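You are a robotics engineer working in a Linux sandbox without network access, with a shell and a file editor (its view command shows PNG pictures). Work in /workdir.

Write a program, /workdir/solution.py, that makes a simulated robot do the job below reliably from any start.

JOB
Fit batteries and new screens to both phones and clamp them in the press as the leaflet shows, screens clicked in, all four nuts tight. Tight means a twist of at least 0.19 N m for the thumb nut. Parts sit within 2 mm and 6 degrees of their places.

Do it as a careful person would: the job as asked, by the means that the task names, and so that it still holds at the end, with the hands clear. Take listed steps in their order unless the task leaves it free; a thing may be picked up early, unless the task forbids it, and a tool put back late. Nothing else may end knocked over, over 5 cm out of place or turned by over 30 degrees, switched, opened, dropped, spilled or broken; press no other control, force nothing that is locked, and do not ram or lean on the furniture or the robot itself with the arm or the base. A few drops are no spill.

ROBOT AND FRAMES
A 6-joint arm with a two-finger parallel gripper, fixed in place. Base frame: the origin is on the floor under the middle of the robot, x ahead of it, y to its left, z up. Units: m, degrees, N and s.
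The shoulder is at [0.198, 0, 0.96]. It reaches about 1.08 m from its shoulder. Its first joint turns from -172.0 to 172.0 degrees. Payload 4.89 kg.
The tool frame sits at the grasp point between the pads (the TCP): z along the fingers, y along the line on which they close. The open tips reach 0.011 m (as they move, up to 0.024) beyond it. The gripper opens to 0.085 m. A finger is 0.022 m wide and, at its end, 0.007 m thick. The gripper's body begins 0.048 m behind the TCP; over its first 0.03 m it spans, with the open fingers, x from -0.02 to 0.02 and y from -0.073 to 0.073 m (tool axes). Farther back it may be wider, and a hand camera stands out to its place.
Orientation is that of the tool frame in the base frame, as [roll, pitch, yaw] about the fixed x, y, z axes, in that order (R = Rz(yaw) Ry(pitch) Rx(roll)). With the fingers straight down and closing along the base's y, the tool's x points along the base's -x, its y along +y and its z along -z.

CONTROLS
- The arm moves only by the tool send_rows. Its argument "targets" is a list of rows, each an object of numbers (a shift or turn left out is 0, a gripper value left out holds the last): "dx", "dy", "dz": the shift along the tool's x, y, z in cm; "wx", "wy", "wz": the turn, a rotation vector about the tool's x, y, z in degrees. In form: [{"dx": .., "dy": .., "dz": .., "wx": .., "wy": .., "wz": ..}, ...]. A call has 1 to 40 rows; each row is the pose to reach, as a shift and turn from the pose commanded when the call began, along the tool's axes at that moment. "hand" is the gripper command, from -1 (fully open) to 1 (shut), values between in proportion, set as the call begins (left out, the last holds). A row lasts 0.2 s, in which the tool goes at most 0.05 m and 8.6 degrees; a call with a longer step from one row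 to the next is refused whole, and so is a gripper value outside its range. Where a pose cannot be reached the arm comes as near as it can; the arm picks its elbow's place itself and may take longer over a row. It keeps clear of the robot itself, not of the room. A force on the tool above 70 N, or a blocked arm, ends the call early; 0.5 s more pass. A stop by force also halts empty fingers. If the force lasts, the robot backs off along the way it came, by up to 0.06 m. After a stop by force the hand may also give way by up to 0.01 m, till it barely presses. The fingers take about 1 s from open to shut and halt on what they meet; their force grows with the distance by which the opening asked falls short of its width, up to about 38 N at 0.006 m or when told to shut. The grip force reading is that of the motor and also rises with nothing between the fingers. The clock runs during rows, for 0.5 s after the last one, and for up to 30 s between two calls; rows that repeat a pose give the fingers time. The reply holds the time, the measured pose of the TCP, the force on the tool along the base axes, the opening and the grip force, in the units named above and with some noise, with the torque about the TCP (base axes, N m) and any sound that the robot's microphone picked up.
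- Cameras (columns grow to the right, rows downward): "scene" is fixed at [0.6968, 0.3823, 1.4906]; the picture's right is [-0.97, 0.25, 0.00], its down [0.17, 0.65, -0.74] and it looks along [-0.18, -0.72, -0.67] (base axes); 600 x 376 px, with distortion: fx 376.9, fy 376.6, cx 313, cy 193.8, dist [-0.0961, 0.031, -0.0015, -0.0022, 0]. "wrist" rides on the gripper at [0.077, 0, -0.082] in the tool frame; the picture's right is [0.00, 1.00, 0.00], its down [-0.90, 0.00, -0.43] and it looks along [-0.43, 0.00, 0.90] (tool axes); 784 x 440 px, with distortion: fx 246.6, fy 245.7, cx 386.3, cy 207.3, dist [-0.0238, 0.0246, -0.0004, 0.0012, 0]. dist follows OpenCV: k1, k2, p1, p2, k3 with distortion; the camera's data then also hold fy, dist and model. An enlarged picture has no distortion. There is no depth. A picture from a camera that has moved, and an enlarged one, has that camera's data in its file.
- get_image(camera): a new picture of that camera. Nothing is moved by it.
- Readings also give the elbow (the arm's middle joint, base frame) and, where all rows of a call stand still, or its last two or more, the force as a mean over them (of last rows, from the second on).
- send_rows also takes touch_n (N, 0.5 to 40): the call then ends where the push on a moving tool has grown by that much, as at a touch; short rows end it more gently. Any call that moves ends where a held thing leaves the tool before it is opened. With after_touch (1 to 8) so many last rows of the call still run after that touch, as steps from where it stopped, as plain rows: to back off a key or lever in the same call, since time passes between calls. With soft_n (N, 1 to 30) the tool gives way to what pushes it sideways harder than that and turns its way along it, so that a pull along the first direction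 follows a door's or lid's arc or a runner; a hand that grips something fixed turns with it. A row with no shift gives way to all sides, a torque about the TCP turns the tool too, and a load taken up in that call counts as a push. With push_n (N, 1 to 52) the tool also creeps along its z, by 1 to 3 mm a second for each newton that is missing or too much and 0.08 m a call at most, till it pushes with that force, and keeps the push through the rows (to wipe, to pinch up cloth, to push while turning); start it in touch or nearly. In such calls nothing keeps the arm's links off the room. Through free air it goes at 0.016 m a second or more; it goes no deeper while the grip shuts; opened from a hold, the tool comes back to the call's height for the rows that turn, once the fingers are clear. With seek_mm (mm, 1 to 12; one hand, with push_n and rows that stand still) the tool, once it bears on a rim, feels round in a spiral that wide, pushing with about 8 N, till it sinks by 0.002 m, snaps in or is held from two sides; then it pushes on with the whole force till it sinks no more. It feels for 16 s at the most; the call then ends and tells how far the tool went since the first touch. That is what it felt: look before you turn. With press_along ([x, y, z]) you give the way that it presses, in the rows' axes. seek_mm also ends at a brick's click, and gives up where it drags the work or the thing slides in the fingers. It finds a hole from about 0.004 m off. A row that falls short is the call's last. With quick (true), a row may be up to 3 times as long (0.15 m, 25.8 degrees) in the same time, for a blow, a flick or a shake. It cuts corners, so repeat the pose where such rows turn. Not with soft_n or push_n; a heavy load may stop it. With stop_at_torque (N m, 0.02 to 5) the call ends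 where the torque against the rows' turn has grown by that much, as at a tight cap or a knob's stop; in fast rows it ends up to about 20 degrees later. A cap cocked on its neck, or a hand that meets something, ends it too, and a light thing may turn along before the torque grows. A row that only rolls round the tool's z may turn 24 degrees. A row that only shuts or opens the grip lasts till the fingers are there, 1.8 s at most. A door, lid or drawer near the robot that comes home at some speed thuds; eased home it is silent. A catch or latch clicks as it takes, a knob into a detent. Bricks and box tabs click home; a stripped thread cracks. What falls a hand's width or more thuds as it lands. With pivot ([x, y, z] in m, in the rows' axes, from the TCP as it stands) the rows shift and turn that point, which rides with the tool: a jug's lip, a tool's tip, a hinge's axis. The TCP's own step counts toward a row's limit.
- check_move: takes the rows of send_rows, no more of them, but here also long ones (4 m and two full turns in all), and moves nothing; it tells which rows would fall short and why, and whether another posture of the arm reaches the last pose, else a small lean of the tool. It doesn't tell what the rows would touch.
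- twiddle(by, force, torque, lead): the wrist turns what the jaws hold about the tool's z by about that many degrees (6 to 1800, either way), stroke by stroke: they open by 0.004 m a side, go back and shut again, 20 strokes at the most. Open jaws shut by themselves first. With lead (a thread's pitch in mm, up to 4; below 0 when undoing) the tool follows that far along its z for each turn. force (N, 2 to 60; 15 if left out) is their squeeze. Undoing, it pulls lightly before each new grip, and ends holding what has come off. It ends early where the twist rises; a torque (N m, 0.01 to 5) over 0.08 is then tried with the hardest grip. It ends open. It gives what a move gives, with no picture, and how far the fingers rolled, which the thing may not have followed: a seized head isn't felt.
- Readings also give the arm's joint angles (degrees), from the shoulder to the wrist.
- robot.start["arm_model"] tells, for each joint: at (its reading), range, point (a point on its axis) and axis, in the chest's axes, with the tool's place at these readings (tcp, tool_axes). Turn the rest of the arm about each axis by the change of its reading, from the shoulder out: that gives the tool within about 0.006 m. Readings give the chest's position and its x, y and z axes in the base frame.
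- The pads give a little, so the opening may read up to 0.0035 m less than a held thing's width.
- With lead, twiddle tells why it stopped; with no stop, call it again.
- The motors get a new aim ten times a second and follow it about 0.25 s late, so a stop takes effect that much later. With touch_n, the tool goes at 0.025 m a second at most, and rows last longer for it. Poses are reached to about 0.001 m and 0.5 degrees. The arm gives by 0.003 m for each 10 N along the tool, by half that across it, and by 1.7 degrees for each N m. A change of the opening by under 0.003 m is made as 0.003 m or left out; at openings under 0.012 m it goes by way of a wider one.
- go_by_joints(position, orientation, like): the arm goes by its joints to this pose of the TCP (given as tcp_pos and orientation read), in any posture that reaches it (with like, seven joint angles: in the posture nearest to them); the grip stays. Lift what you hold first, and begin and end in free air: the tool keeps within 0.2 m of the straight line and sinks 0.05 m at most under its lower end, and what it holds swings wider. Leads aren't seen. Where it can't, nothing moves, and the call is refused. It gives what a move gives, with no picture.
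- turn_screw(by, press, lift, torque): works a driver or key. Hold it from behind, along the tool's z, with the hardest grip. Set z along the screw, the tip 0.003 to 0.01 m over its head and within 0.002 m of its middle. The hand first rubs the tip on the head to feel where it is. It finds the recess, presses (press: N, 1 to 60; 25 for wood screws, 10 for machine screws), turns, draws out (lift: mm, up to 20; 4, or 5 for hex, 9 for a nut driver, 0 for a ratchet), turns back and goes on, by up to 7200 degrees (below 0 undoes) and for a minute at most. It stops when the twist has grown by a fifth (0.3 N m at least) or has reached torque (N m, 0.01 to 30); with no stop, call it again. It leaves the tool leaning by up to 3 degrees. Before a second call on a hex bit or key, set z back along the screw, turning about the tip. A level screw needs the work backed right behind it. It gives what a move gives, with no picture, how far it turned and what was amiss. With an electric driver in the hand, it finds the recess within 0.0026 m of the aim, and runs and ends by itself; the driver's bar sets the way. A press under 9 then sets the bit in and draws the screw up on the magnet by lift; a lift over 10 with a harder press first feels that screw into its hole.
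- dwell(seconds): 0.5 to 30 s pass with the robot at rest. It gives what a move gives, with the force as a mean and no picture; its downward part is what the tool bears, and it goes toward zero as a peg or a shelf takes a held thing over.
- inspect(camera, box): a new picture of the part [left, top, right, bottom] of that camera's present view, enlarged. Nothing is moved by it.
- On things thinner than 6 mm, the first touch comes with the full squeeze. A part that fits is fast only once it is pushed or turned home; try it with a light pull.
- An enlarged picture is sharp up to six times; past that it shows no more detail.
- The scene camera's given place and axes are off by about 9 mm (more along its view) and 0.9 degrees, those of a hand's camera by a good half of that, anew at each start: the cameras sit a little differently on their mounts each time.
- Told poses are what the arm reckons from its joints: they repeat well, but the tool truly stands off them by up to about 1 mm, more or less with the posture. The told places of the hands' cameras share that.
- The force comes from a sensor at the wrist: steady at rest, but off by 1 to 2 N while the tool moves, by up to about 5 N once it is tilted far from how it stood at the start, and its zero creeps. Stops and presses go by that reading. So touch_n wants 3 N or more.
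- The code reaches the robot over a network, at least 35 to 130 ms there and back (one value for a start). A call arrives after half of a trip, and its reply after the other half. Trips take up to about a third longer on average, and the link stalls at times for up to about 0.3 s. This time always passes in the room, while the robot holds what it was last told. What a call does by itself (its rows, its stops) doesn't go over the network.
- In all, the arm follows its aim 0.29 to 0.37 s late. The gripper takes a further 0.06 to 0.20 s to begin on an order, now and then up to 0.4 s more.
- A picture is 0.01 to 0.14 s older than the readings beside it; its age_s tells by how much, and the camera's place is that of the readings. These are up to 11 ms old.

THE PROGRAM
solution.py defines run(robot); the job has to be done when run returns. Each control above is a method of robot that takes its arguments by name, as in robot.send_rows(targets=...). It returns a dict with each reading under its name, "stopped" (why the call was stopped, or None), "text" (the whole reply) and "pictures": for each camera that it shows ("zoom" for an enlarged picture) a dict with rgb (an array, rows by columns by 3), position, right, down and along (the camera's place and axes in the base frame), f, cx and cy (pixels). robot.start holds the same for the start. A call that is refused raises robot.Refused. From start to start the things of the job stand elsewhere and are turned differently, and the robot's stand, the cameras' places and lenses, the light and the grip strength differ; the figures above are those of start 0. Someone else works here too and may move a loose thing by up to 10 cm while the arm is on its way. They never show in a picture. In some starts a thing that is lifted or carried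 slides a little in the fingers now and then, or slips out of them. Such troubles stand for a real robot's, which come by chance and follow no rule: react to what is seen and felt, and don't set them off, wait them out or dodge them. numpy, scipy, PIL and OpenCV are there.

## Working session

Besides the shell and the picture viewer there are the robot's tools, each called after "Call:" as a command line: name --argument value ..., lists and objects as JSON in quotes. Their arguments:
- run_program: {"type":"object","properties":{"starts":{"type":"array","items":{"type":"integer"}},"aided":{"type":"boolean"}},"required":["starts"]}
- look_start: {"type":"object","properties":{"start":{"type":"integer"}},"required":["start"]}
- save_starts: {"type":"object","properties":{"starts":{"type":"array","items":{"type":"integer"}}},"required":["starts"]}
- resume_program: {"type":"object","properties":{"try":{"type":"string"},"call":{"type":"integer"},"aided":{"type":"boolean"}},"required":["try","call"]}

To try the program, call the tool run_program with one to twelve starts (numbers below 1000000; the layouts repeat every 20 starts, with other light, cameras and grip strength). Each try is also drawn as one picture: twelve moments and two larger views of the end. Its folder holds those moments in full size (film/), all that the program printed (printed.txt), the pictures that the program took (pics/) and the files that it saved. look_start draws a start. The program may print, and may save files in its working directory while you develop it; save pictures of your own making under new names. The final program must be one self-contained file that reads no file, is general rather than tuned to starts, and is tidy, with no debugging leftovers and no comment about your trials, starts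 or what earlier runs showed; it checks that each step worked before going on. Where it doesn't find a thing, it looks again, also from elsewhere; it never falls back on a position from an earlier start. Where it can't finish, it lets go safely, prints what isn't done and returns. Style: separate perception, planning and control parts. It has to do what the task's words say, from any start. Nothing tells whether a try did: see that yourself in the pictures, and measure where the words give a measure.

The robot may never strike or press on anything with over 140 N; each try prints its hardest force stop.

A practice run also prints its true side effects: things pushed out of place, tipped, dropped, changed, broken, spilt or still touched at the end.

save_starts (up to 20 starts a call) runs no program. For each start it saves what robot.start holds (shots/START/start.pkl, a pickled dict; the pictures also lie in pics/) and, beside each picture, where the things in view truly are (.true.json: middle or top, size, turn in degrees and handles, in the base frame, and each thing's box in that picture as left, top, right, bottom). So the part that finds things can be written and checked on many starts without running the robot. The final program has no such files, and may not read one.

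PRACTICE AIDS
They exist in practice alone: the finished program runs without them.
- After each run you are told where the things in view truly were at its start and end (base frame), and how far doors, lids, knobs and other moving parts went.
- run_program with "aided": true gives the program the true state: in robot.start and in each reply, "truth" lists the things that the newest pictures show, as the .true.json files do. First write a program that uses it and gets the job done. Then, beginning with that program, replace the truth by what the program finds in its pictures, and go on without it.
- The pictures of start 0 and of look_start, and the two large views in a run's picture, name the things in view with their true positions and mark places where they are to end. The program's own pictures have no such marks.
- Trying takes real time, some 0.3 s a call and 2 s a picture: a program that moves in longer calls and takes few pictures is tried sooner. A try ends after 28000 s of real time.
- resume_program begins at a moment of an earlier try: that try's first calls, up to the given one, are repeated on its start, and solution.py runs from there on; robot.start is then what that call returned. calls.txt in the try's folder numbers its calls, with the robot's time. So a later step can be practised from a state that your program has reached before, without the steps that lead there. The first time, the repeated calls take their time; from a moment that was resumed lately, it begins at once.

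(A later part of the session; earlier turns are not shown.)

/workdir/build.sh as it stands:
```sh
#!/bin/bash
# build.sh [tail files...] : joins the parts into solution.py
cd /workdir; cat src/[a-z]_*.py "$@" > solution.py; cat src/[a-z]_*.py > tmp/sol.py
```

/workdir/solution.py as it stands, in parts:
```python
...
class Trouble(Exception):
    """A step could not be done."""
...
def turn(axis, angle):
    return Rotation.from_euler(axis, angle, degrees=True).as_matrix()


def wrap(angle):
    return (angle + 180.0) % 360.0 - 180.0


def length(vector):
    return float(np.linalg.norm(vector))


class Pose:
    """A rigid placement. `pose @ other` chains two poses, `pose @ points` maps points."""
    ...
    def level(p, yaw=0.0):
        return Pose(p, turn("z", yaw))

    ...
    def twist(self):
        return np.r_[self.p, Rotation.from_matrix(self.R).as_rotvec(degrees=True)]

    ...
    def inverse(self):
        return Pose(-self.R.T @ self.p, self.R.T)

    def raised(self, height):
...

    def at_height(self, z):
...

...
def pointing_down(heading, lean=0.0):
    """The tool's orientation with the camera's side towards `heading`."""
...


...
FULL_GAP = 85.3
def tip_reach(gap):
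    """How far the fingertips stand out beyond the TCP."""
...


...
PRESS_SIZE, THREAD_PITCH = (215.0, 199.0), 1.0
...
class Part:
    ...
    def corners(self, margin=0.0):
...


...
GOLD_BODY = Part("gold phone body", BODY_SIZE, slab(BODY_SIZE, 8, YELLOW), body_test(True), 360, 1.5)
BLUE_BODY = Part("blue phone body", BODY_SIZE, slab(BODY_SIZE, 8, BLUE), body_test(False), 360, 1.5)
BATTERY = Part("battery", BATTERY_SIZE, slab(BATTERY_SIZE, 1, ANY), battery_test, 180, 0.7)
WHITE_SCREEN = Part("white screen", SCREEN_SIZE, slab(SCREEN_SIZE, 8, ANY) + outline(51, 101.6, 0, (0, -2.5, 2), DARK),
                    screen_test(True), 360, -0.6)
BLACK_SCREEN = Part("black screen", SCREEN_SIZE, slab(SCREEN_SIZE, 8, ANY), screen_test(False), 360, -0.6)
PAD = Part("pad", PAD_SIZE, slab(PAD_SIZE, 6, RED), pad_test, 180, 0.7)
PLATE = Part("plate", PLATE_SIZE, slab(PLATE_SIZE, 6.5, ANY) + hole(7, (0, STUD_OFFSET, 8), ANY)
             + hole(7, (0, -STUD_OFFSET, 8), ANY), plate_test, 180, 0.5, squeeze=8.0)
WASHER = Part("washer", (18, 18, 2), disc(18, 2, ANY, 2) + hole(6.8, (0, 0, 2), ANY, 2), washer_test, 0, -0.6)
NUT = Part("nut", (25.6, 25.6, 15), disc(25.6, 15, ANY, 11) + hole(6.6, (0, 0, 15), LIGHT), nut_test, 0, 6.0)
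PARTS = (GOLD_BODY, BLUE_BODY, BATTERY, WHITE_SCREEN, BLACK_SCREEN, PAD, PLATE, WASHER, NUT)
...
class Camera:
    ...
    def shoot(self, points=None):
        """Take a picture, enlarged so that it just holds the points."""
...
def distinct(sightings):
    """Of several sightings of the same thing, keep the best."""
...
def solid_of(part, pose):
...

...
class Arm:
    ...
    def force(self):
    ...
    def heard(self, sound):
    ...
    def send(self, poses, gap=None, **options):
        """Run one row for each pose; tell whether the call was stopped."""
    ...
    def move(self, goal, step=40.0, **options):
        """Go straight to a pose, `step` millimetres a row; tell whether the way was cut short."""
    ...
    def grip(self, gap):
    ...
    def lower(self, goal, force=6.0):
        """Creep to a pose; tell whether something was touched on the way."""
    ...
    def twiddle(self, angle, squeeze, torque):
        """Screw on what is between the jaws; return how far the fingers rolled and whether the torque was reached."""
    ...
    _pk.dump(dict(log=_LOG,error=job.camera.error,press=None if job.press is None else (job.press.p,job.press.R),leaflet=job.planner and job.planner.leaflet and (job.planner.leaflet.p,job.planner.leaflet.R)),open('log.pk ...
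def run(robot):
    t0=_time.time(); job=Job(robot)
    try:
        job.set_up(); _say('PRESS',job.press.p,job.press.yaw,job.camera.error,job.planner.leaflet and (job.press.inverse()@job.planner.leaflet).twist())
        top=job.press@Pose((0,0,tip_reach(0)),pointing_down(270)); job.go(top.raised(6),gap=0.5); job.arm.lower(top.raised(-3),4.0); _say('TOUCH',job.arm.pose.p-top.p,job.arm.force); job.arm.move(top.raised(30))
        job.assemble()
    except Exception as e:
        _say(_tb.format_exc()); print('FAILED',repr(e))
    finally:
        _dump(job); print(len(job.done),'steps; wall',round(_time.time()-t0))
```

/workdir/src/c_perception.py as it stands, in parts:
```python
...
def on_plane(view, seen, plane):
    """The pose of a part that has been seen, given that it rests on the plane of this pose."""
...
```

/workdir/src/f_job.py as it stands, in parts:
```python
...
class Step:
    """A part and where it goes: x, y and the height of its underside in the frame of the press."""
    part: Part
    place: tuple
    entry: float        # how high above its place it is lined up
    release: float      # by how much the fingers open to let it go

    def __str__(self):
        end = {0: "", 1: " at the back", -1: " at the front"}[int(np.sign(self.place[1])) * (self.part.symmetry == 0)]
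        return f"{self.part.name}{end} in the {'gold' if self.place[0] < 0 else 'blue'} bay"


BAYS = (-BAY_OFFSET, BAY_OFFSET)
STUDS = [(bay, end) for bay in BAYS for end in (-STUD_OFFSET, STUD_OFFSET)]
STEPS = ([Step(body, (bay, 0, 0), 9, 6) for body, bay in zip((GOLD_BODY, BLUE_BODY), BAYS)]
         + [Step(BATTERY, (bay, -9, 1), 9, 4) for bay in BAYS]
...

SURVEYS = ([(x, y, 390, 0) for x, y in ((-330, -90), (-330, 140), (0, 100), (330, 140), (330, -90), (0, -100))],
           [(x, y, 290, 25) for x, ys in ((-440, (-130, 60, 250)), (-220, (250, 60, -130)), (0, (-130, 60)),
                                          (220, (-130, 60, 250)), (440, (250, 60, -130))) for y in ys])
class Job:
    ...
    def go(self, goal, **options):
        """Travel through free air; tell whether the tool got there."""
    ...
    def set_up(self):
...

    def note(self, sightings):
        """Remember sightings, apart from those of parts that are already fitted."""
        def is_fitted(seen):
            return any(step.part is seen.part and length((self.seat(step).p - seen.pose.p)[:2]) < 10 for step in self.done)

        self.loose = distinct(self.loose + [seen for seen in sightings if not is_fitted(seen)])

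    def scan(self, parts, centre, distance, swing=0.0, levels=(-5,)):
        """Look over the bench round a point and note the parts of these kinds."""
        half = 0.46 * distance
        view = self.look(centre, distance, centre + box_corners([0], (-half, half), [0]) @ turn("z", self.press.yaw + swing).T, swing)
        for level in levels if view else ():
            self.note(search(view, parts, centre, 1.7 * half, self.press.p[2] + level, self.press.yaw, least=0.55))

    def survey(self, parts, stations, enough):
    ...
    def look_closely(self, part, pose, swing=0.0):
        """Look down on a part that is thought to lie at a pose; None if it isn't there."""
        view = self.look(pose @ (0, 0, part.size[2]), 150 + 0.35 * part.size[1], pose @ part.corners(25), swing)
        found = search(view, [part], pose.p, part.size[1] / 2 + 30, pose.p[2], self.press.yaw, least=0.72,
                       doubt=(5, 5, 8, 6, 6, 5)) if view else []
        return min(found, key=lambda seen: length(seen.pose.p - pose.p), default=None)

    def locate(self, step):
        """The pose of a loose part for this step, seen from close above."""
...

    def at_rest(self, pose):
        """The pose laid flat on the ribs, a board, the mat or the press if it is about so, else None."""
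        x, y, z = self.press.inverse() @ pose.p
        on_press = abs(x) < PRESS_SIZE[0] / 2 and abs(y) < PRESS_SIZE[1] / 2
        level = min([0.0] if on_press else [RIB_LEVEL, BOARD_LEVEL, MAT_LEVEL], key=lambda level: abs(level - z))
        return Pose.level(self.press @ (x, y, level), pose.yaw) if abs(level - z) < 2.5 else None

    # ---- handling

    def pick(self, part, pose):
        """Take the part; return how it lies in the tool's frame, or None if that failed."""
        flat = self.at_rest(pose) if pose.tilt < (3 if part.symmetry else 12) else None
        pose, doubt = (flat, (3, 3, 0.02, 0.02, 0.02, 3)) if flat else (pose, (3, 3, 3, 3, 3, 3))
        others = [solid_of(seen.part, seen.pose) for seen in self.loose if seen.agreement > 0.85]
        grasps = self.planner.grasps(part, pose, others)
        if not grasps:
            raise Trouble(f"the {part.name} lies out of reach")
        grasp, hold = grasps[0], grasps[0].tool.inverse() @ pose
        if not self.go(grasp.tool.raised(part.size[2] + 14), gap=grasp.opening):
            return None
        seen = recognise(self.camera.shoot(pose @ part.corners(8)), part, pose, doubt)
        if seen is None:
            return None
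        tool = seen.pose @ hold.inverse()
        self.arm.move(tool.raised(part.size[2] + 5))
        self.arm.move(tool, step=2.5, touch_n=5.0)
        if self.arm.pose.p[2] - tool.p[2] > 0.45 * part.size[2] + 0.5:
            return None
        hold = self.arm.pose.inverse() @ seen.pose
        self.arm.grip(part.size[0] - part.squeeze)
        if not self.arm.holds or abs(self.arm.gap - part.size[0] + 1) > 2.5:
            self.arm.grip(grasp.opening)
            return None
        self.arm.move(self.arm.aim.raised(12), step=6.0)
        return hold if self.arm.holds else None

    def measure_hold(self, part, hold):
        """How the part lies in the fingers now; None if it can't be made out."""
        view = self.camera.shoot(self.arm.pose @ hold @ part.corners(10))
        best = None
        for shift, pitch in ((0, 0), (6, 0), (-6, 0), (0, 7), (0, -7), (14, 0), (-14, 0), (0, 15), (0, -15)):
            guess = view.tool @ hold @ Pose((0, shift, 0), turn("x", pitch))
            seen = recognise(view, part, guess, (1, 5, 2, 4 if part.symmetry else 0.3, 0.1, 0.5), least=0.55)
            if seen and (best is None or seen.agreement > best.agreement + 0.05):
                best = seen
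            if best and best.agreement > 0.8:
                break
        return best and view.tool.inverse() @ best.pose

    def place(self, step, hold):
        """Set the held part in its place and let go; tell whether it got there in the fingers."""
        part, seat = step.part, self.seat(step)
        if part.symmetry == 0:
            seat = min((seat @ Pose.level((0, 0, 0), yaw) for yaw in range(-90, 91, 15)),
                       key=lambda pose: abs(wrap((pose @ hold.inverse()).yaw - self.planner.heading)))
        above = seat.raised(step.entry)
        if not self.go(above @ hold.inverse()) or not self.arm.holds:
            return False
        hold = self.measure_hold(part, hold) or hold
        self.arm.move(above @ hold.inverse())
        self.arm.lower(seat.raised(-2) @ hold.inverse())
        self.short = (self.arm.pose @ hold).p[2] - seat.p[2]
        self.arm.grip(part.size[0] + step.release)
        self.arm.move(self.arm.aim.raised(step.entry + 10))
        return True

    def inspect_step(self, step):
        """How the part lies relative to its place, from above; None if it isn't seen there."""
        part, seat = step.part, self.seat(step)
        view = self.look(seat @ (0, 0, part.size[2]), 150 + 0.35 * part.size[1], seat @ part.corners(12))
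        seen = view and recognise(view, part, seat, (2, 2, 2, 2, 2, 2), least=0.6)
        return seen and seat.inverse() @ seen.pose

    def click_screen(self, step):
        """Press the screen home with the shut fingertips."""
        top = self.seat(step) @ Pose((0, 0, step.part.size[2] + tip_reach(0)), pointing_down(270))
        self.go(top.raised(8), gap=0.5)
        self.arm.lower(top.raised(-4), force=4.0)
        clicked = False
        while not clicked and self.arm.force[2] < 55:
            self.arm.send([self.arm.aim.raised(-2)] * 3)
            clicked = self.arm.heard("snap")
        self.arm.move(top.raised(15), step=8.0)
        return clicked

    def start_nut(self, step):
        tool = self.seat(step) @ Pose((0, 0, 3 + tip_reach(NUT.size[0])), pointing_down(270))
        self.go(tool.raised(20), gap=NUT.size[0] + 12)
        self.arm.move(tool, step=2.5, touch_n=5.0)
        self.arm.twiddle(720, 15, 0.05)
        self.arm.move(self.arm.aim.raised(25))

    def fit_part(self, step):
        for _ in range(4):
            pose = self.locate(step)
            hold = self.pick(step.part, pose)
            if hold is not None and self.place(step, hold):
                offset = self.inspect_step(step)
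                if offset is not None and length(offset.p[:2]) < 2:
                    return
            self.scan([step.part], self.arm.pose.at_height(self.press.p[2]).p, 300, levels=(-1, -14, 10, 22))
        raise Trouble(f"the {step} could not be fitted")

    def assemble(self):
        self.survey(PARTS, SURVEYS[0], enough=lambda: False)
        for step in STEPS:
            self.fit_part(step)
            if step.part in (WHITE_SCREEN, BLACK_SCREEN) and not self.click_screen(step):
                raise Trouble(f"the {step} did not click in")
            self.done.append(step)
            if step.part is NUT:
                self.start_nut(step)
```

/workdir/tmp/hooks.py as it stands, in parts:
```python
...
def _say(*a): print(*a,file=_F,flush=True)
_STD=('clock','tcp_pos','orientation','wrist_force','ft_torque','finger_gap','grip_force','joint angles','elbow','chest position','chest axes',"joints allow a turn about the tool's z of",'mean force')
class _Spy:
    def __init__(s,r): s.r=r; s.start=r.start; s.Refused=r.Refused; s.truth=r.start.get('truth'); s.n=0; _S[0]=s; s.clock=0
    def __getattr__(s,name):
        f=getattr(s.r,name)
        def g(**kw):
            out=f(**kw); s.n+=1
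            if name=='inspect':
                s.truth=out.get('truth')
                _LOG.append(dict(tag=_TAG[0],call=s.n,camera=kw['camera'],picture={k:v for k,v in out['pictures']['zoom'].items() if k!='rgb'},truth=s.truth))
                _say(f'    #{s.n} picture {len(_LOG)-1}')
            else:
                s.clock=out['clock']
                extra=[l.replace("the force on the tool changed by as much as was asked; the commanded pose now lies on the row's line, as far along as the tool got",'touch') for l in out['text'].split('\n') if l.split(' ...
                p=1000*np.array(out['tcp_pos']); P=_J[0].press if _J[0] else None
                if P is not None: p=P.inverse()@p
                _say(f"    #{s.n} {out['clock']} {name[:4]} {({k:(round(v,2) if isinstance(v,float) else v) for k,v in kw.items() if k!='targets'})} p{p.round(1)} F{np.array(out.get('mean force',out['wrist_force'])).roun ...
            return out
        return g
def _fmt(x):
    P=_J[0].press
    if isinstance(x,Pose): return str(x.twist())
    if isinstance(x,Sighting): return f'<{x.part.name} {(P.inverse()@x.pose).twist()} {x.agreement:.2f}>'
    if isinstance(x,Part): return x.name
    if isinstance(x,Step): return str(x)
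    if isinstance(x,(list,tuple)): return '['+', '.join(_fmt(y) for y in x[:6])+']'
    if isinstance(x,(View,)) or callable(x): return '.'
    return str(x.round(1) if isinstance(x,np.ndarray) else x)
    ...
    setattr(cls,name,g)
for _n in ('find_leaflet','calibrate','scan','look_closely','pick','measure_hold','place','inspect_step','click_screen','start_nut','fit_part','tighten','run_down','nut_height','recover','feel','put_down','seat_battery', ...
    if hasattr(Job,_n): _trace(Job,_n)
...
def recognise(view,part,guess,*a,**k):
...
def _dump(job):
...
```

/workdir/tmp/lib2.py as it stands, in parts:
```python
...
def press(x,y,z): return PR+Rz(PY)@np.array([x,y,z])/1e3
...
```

```bash
cd /workdir && python - <<'E'
p='src/f_job.py'; s=open(p).read()
old=s[s.index('    def note(self, sightings):'):s.index('    def scan(')]
new='''    def is_fitted(self, seen):
        offsets = [self.seat(step).p - seen.pose.p for step in self.done if step.part is seen.part]
        return any(length(offset[:2]) < 0.3 * seen.part.size[0] for offset in offsets)

    def note(self, sightings):
        """Remember sightings, apart from those of parts that are already fitted."""
        self.loose = distinct(self.loose + [seen for seen in sightings if not self.is_fitted(seen)])

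'''
s=s.replace(old,new)
s=s.replace("        return min(found, key=lambda seen: length(seen.pose.p - pose.p), default=None)",
"        found = [seen for seen in found if not self.is_fitted(seen)]\n        return min(found, key=lambda seen: length(seen.pose.p - pose.p), default=None)")
s=s[:s.index('    # ---- handling')]+'''    # ---- handling

    def sight(self, part, guess, doubt, least=0.65):
        """Take a picture from where the hand is; return it and the part as it shows there."""
        view = self.camera.shoot(guess @ part.corners(10))
        return view, recognise([view], part, guess, doubt, least)

    def pick(self, part, pose):
        """Take the part; return how it lies in the fingers, or None if that failed."""
        flat = self.at_rest(pose) if pose.tilt < (3 if part.symmetry else 12) else None
        pose, doubt = (flat, (3, 3, 1, 0.3, 0.3, 3)) if flat else (pose, (3, 3, 3, 3, 3, 3))
        others = [solid_of(seen.part, seen.pose) for seen in self.loose if seen.agreement > 0.85]
        grasps = self.planner.grasps(part, pose, others)
        if not grasps:
            raise Trouble(f"the {part.name} lies out of reach")
        grasp, planned = grasps[0], grasps[0].tool.inverse() @ pose
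        if not self.go(grasp.tool.raised(part.size[2] + 14), gap=grasp.opening):
            return None
        view, seen = self.sight(part, pose, doubt)
        if seen is None:
            return None
        pose = on_plane(view, seen, flat) if flat else seen.pose
        tool = pose @ planned.inverse()
        self.arm.move(tool.raised(part.size[2] - part.tips + 4))
        self.arm.move(tool, step=2.5, touch_n=5.0)
        if self.arm.pose.p[2] - tool.p[2] + part.tips > 0.6 * part.size[2] + 0.5:
            return None
        self.arm.grip(part.size[0] - part.squeeze)
        if not self.arm.holds or abs(self.arm.gap - part.size[0] + 1) > 2.5:
            self.arm.grip(grasp.opening)
            return None
        view, seen = self.sight(part, pose, doubt, least=0.55)
        if seen and flat:
            pose = on_plane(view, seen, flat)
        hold = Hold(view.tool.inverse() @ pose, view.tool.inverse() @ (seen.pose if seen else pose))
        self.arm.move(self.arm.aim.raised(12), step=6.0)
        return hold if self.arm.holds else None

    def measure_hold(self, part, hold):
        """Look whether the part has slid in the fingers; return how it lies now."""
        view = self.camera.shoot(self.arm.pose @ hold.pose @ part.corners(10))
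        best = recognise([view], part, view.tool @ hold.look, (0.5, 0.5, 0.3, 0.3, 0.1, 0.3), least=0.5)
        for shift, pitch in ((0, 0), (6, 0), (-6, 0), (0, 7), (0, -7), (14, 0), (-14, 0), (0, 15), (0, -15)):
            if best and best.agreement > 0.85:
                break
            guess = view.tool @ hold.look @ Pose((0, shift, 0), turn("x", pitch))
            seen = recognise([view], part, guess, (1, 5, 2, 4 if part.symmetry else 0.3, 0.1, 0.5), least=0.55)
            if seen and (best is None or seen.agreement > best.agreement + 0.15):
                best = seen
        if best is None:
            return hold
        look = view.tool.inverse() @ best.pose
        slide = (hold.look.inverse() @ look).twist()
        if length(slide[:3]) < 0.8 and length(slide[3:]) < 1.0:
            return hold
        return Hold(look @ hold.look.inverse() @ hold.pose, look)

    def place(self, step, hold):
        """Set the held part in its place and let go; tell whether it got there in the fingers."""
        part, seat = step.part, self.seat(step)
        if part.symmetry == 0:
            seat = min((seat @ Pose.level((0, 0, 0), yaw) for yaw in range(-90, 91, 15)),
                       key=lambda pose: abs(wrap((pose @ hold.pose.inverse()).yaw - self.planner.heading)))
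        if not self.go(seat.raised(step.entry) @ hold.pose.inverse()) or not self.arm.holds:
            return False
        for offset in [(0, 0), (0, 0), *(size * turn("z", angle)[:2, 0] for size in (1.0, 2.0) for angle in (90, 270, 0, 180))]:
            hold = self.measure_hold(part, hold)
            tool = seat @ Pose((*offset, 0)) @ hold.pose.inverse()
            self.arm.move(tool.raised(step.entry))
            self.arm.lower(tool.raised(-2))
            self.short = self.arm.pose.p[2] - tool.p[2]
            if not self.arm.holds:
                return False
            if self.short < step.slack:
                break
            self.arm.move(tool.raised(step.entry), step=4.0)
        self.arm.grip(part.size[0] + step.release)
        self.arm.move(self.arm.aim.raised(step.entry + 10))
        return True

    def inspect_step(self, step):
        """How the part lies relative to its place, from above; None if it isn't seen there."""
        part, seat = step.part, self.seat(step)
        view = self.look(seat @ (0, 0, part.size[2]), 150 + 0.35 * part.size[1], seat @ part.corners(12))
        seen = view and recognise([view], part, seat, (2, 2, 0.5, 0.5, 0.5, 2), least=0.55)
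        return seen and seat.inverse() @ seen.pose

    def fingertips_at(self, point):
        """The upright tool pose with the shut fingertips at a point of the press's frame."""
        return self.press @ Pose(np.add(point, (0, 0, tip_reach(0))), pointing_down(270))

    def click_screen(self, step):
        """Press the screen home with the shut fingertips."""
        top = self.fingertips_at(np.add(step.place, (0, 0, step.part.size[2])))
        self.go(top.raised(8), gap=0.5)
        self.arm.lower(top.raised(-4), force=4.0)
        clicked = False
        while not clicked and self.arm.force[2] < 55:
            self.arm.send([self.arm.aim.raised(-2)] * 3)
            clicked = self.arm.heard("snap")
        self.arm.move(top.raised(15), step=8.0)
        return clicked

    # ---- nuts

    def turn_nut(self, step, play, angle, torque):
        """Screw on a nut that stands `play` over its washer; return the angle turned and whether the torque was reached."""
        tool = self.fingertips_at((*step.place[:2], NUT_SEAT + play + 5))
        self.go(tool.raised(16), gap=NUT.size[0] + 12)
        self.arm.move(tool, step=2.5, touch_n=5.0)
        result = self.arm.twiddle(angle, torque)
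        self.arm.move(self.arm.aim.raised(22))
        return result

    def nut_height(self, step, play):
        """Feel how far a nut stands over its washer; it does so by `play` at the most."""
        seated = self.fingertips_at((*step.place[:2], NUT_SEAT + NUT.size[2]))
        self.go(seated.raised(play + 5), gap=0.5)
        self.arm.lower(seated.raised(-3), force=4.0)
        height = self.arm.pose.p[2] - seated.p[2]
        self.arm.move(self.arm.aim.raised(8))
        return height

    def run_down(self, step):
        """Turn a nut until it is just clear of its washer; return its height over it."""
        play = self.nut_height(step, step.place[2] - NUT_SEAT)
        for _ in range(8):
            if play < 1.4:
                return play
            _, stopped = self.turn_nut(step, play, min(900.0, 360 * (play - 0.8) / THREAD_PITCH), 0.06)
            play = self.nut_height(step, play)
        raise Trouble(f"the {step} does not run down")

    def tighten(self, pair):
        """Tighten the two nuts of a plate by turns, so that the plate stays level."""
        for step in pair:
            self.run_down(step)
        for torque in (0.06, 0.15, TIGHTENING_TORQUE, TIGHTENING_TORQUE):
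            for step in pair:
                self.turn_nut(step, 0.0, 720, torque)
        for step in pair:
            self.nut_height(step, 2.0)

    def fit_part(self, step):
        for _ in range(5):
            pose = self.locate(step)
            hold = self.pick(step.part, pose)
            if hold is not None and self.place(step, hold):
                offset = self.inspect_step(step)
                if offset is not None and length(offset.p[:2]) < 2:
                    return
            self.scan([step.part], self.arm.pose.at_height(self.press.p[2]).p, 300, levels=(-1, -14, 10, 22))
        raise Trouble(f"the {step} could not be fitted")

    def assemble(self):
        self.survey(PARTS, SURVEYS[0], enough=lambda: False)
        for step in STEPS:
            self.fit_part(step)
            if step.part in (WHITE_SCREEN, BLACK_SCREEN) and not self.click_screen(step):
                raise Trouble(f"the {step} did not click in")
            self.done.append(step)

    def clamp(self):
        nuts = [step for step in STEPS if step.part is NUT]
        for pair in (nuts[:2], nuts[2:]):
            self.tighten(pair)
        self.arm.move(self.arm.aim.raised(80), gap=FULL_GAP)
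'''
s=s.replace('''    release: float      # by how much the fingers open to let it go
''','''    slack: float        # how far above its place it may come to rest in the fingers
    release: float      # by how much the fingers open to let it go
''')
old=s[s.index('STEPS = (['):s.index('SURVEYS = (')]
new='''NUT_SEAT, TIGHTENING_TORQUE = 23.0, 0.28
STEPS = ([Step(body, (bay, 0, 0), 9, 2.0, 6) for body, bay in zip((GOLD_BODY, BLUE_BODY), BAYS)]
         + [Step(BATTERY, (bay, -9, 1.5), 8, 3.5, 4) for bay in BAYS]
         + [Step(screen, (bay, 0, 7), 6, 2.5, 6) for screen, bay in zip((WHITE_SCREEN, BLACK_SCREEN), BAYS)]
         + [Step(PAD, (bay, 0, 8), 6, 2.5, 6) for bay in BAYS]
         + [Step(PLATE, (bay, 0, 13), 24, 3.0, 6) for bay in BAYS]
         + [Step(WASHER, (*stud, 21), 16, 7.0, 6) for stud in STUDS]
         + [Step(NUT, (*stud, 29.5), 8, 2.2, 8) for stud in STUDS])


@dataclass
class Hold:
    """How a part lies in the tool's frame, and the pose that the camera makes out for it then."""
    pose: Pose
    look: Pose


'''
s=s.replace(old,new)
open(p,'w').write(s)

p='tmp/hooks.py'; s=open(p).read()
s=s.replace("    if isinstance(x,Part): return x.name","    if isinstance(x,Part): return x.name\n    if isinstance(x,Hold): return f'{x.pose.twist()[:3]} look {(x.pose.inverse()@x.look).twist()}'")
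s=s.replace("'start_nut',","'turn_nut',")
s=s.replace("""                _say(f"    #{s.n} {out['clock']}""","""                tr=_watch(out,s,P)
                _say(f"    #{s.n} {out['clock']}""").replace("*(['!!']+extra if extra else []))","*(['!!']+extra if extra else []),*tr)")
s=s.replace("class _Spy:","""_LAST={}
def _watch(out,s,P):
    res=[]
    if P is None: return res
    tcp=Pose(1000*np.array(out['tcp_pos']),turn('xyz',out['orientation']))
    for t in out.get('truth') or []:
        c=1000*np.array(t['centre'])
        if out['grip_force']>4 and out['finger_gap']>0.005 and length(c-tcp@(0,0,20))<22 and abs(1000*t['size'][0]-1000*out['finger_gap'])<4:
            res.append(f"| {t['name'][:6]} {(tcp.inverse()@c).round(0)} t{t.get('tilt')}")
    return res
class _Spy:""")
open(p,'w').write(s)
open('tmp/main1.py','w').write('''def run(robot):
    t0=_time.time(); job=Job(robot)
    try:
        job.set_up(); _say('PRESS',job.press.p,job.press.yaw,job.camera.error,job.planner.leaflet and (job.press.inverse()@job.planner.leaflet).twist())
        job.assemble(); job.clamp()
    except Exception as e:
        _say(_tb.format_exc()); print('FAILED',repr(e))
    finally:
        _dump(job); print(len(job.done),'steps; wall',round(_time.time()-t0))
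''')
E
./build.sh tmp/hooks.py tmp/main1.py; python -m pyflakes solution.py 2>/dev/null | head; python -c "import ast;ast.parse(open('solution.py').read())"
```

```text
(no output)
```

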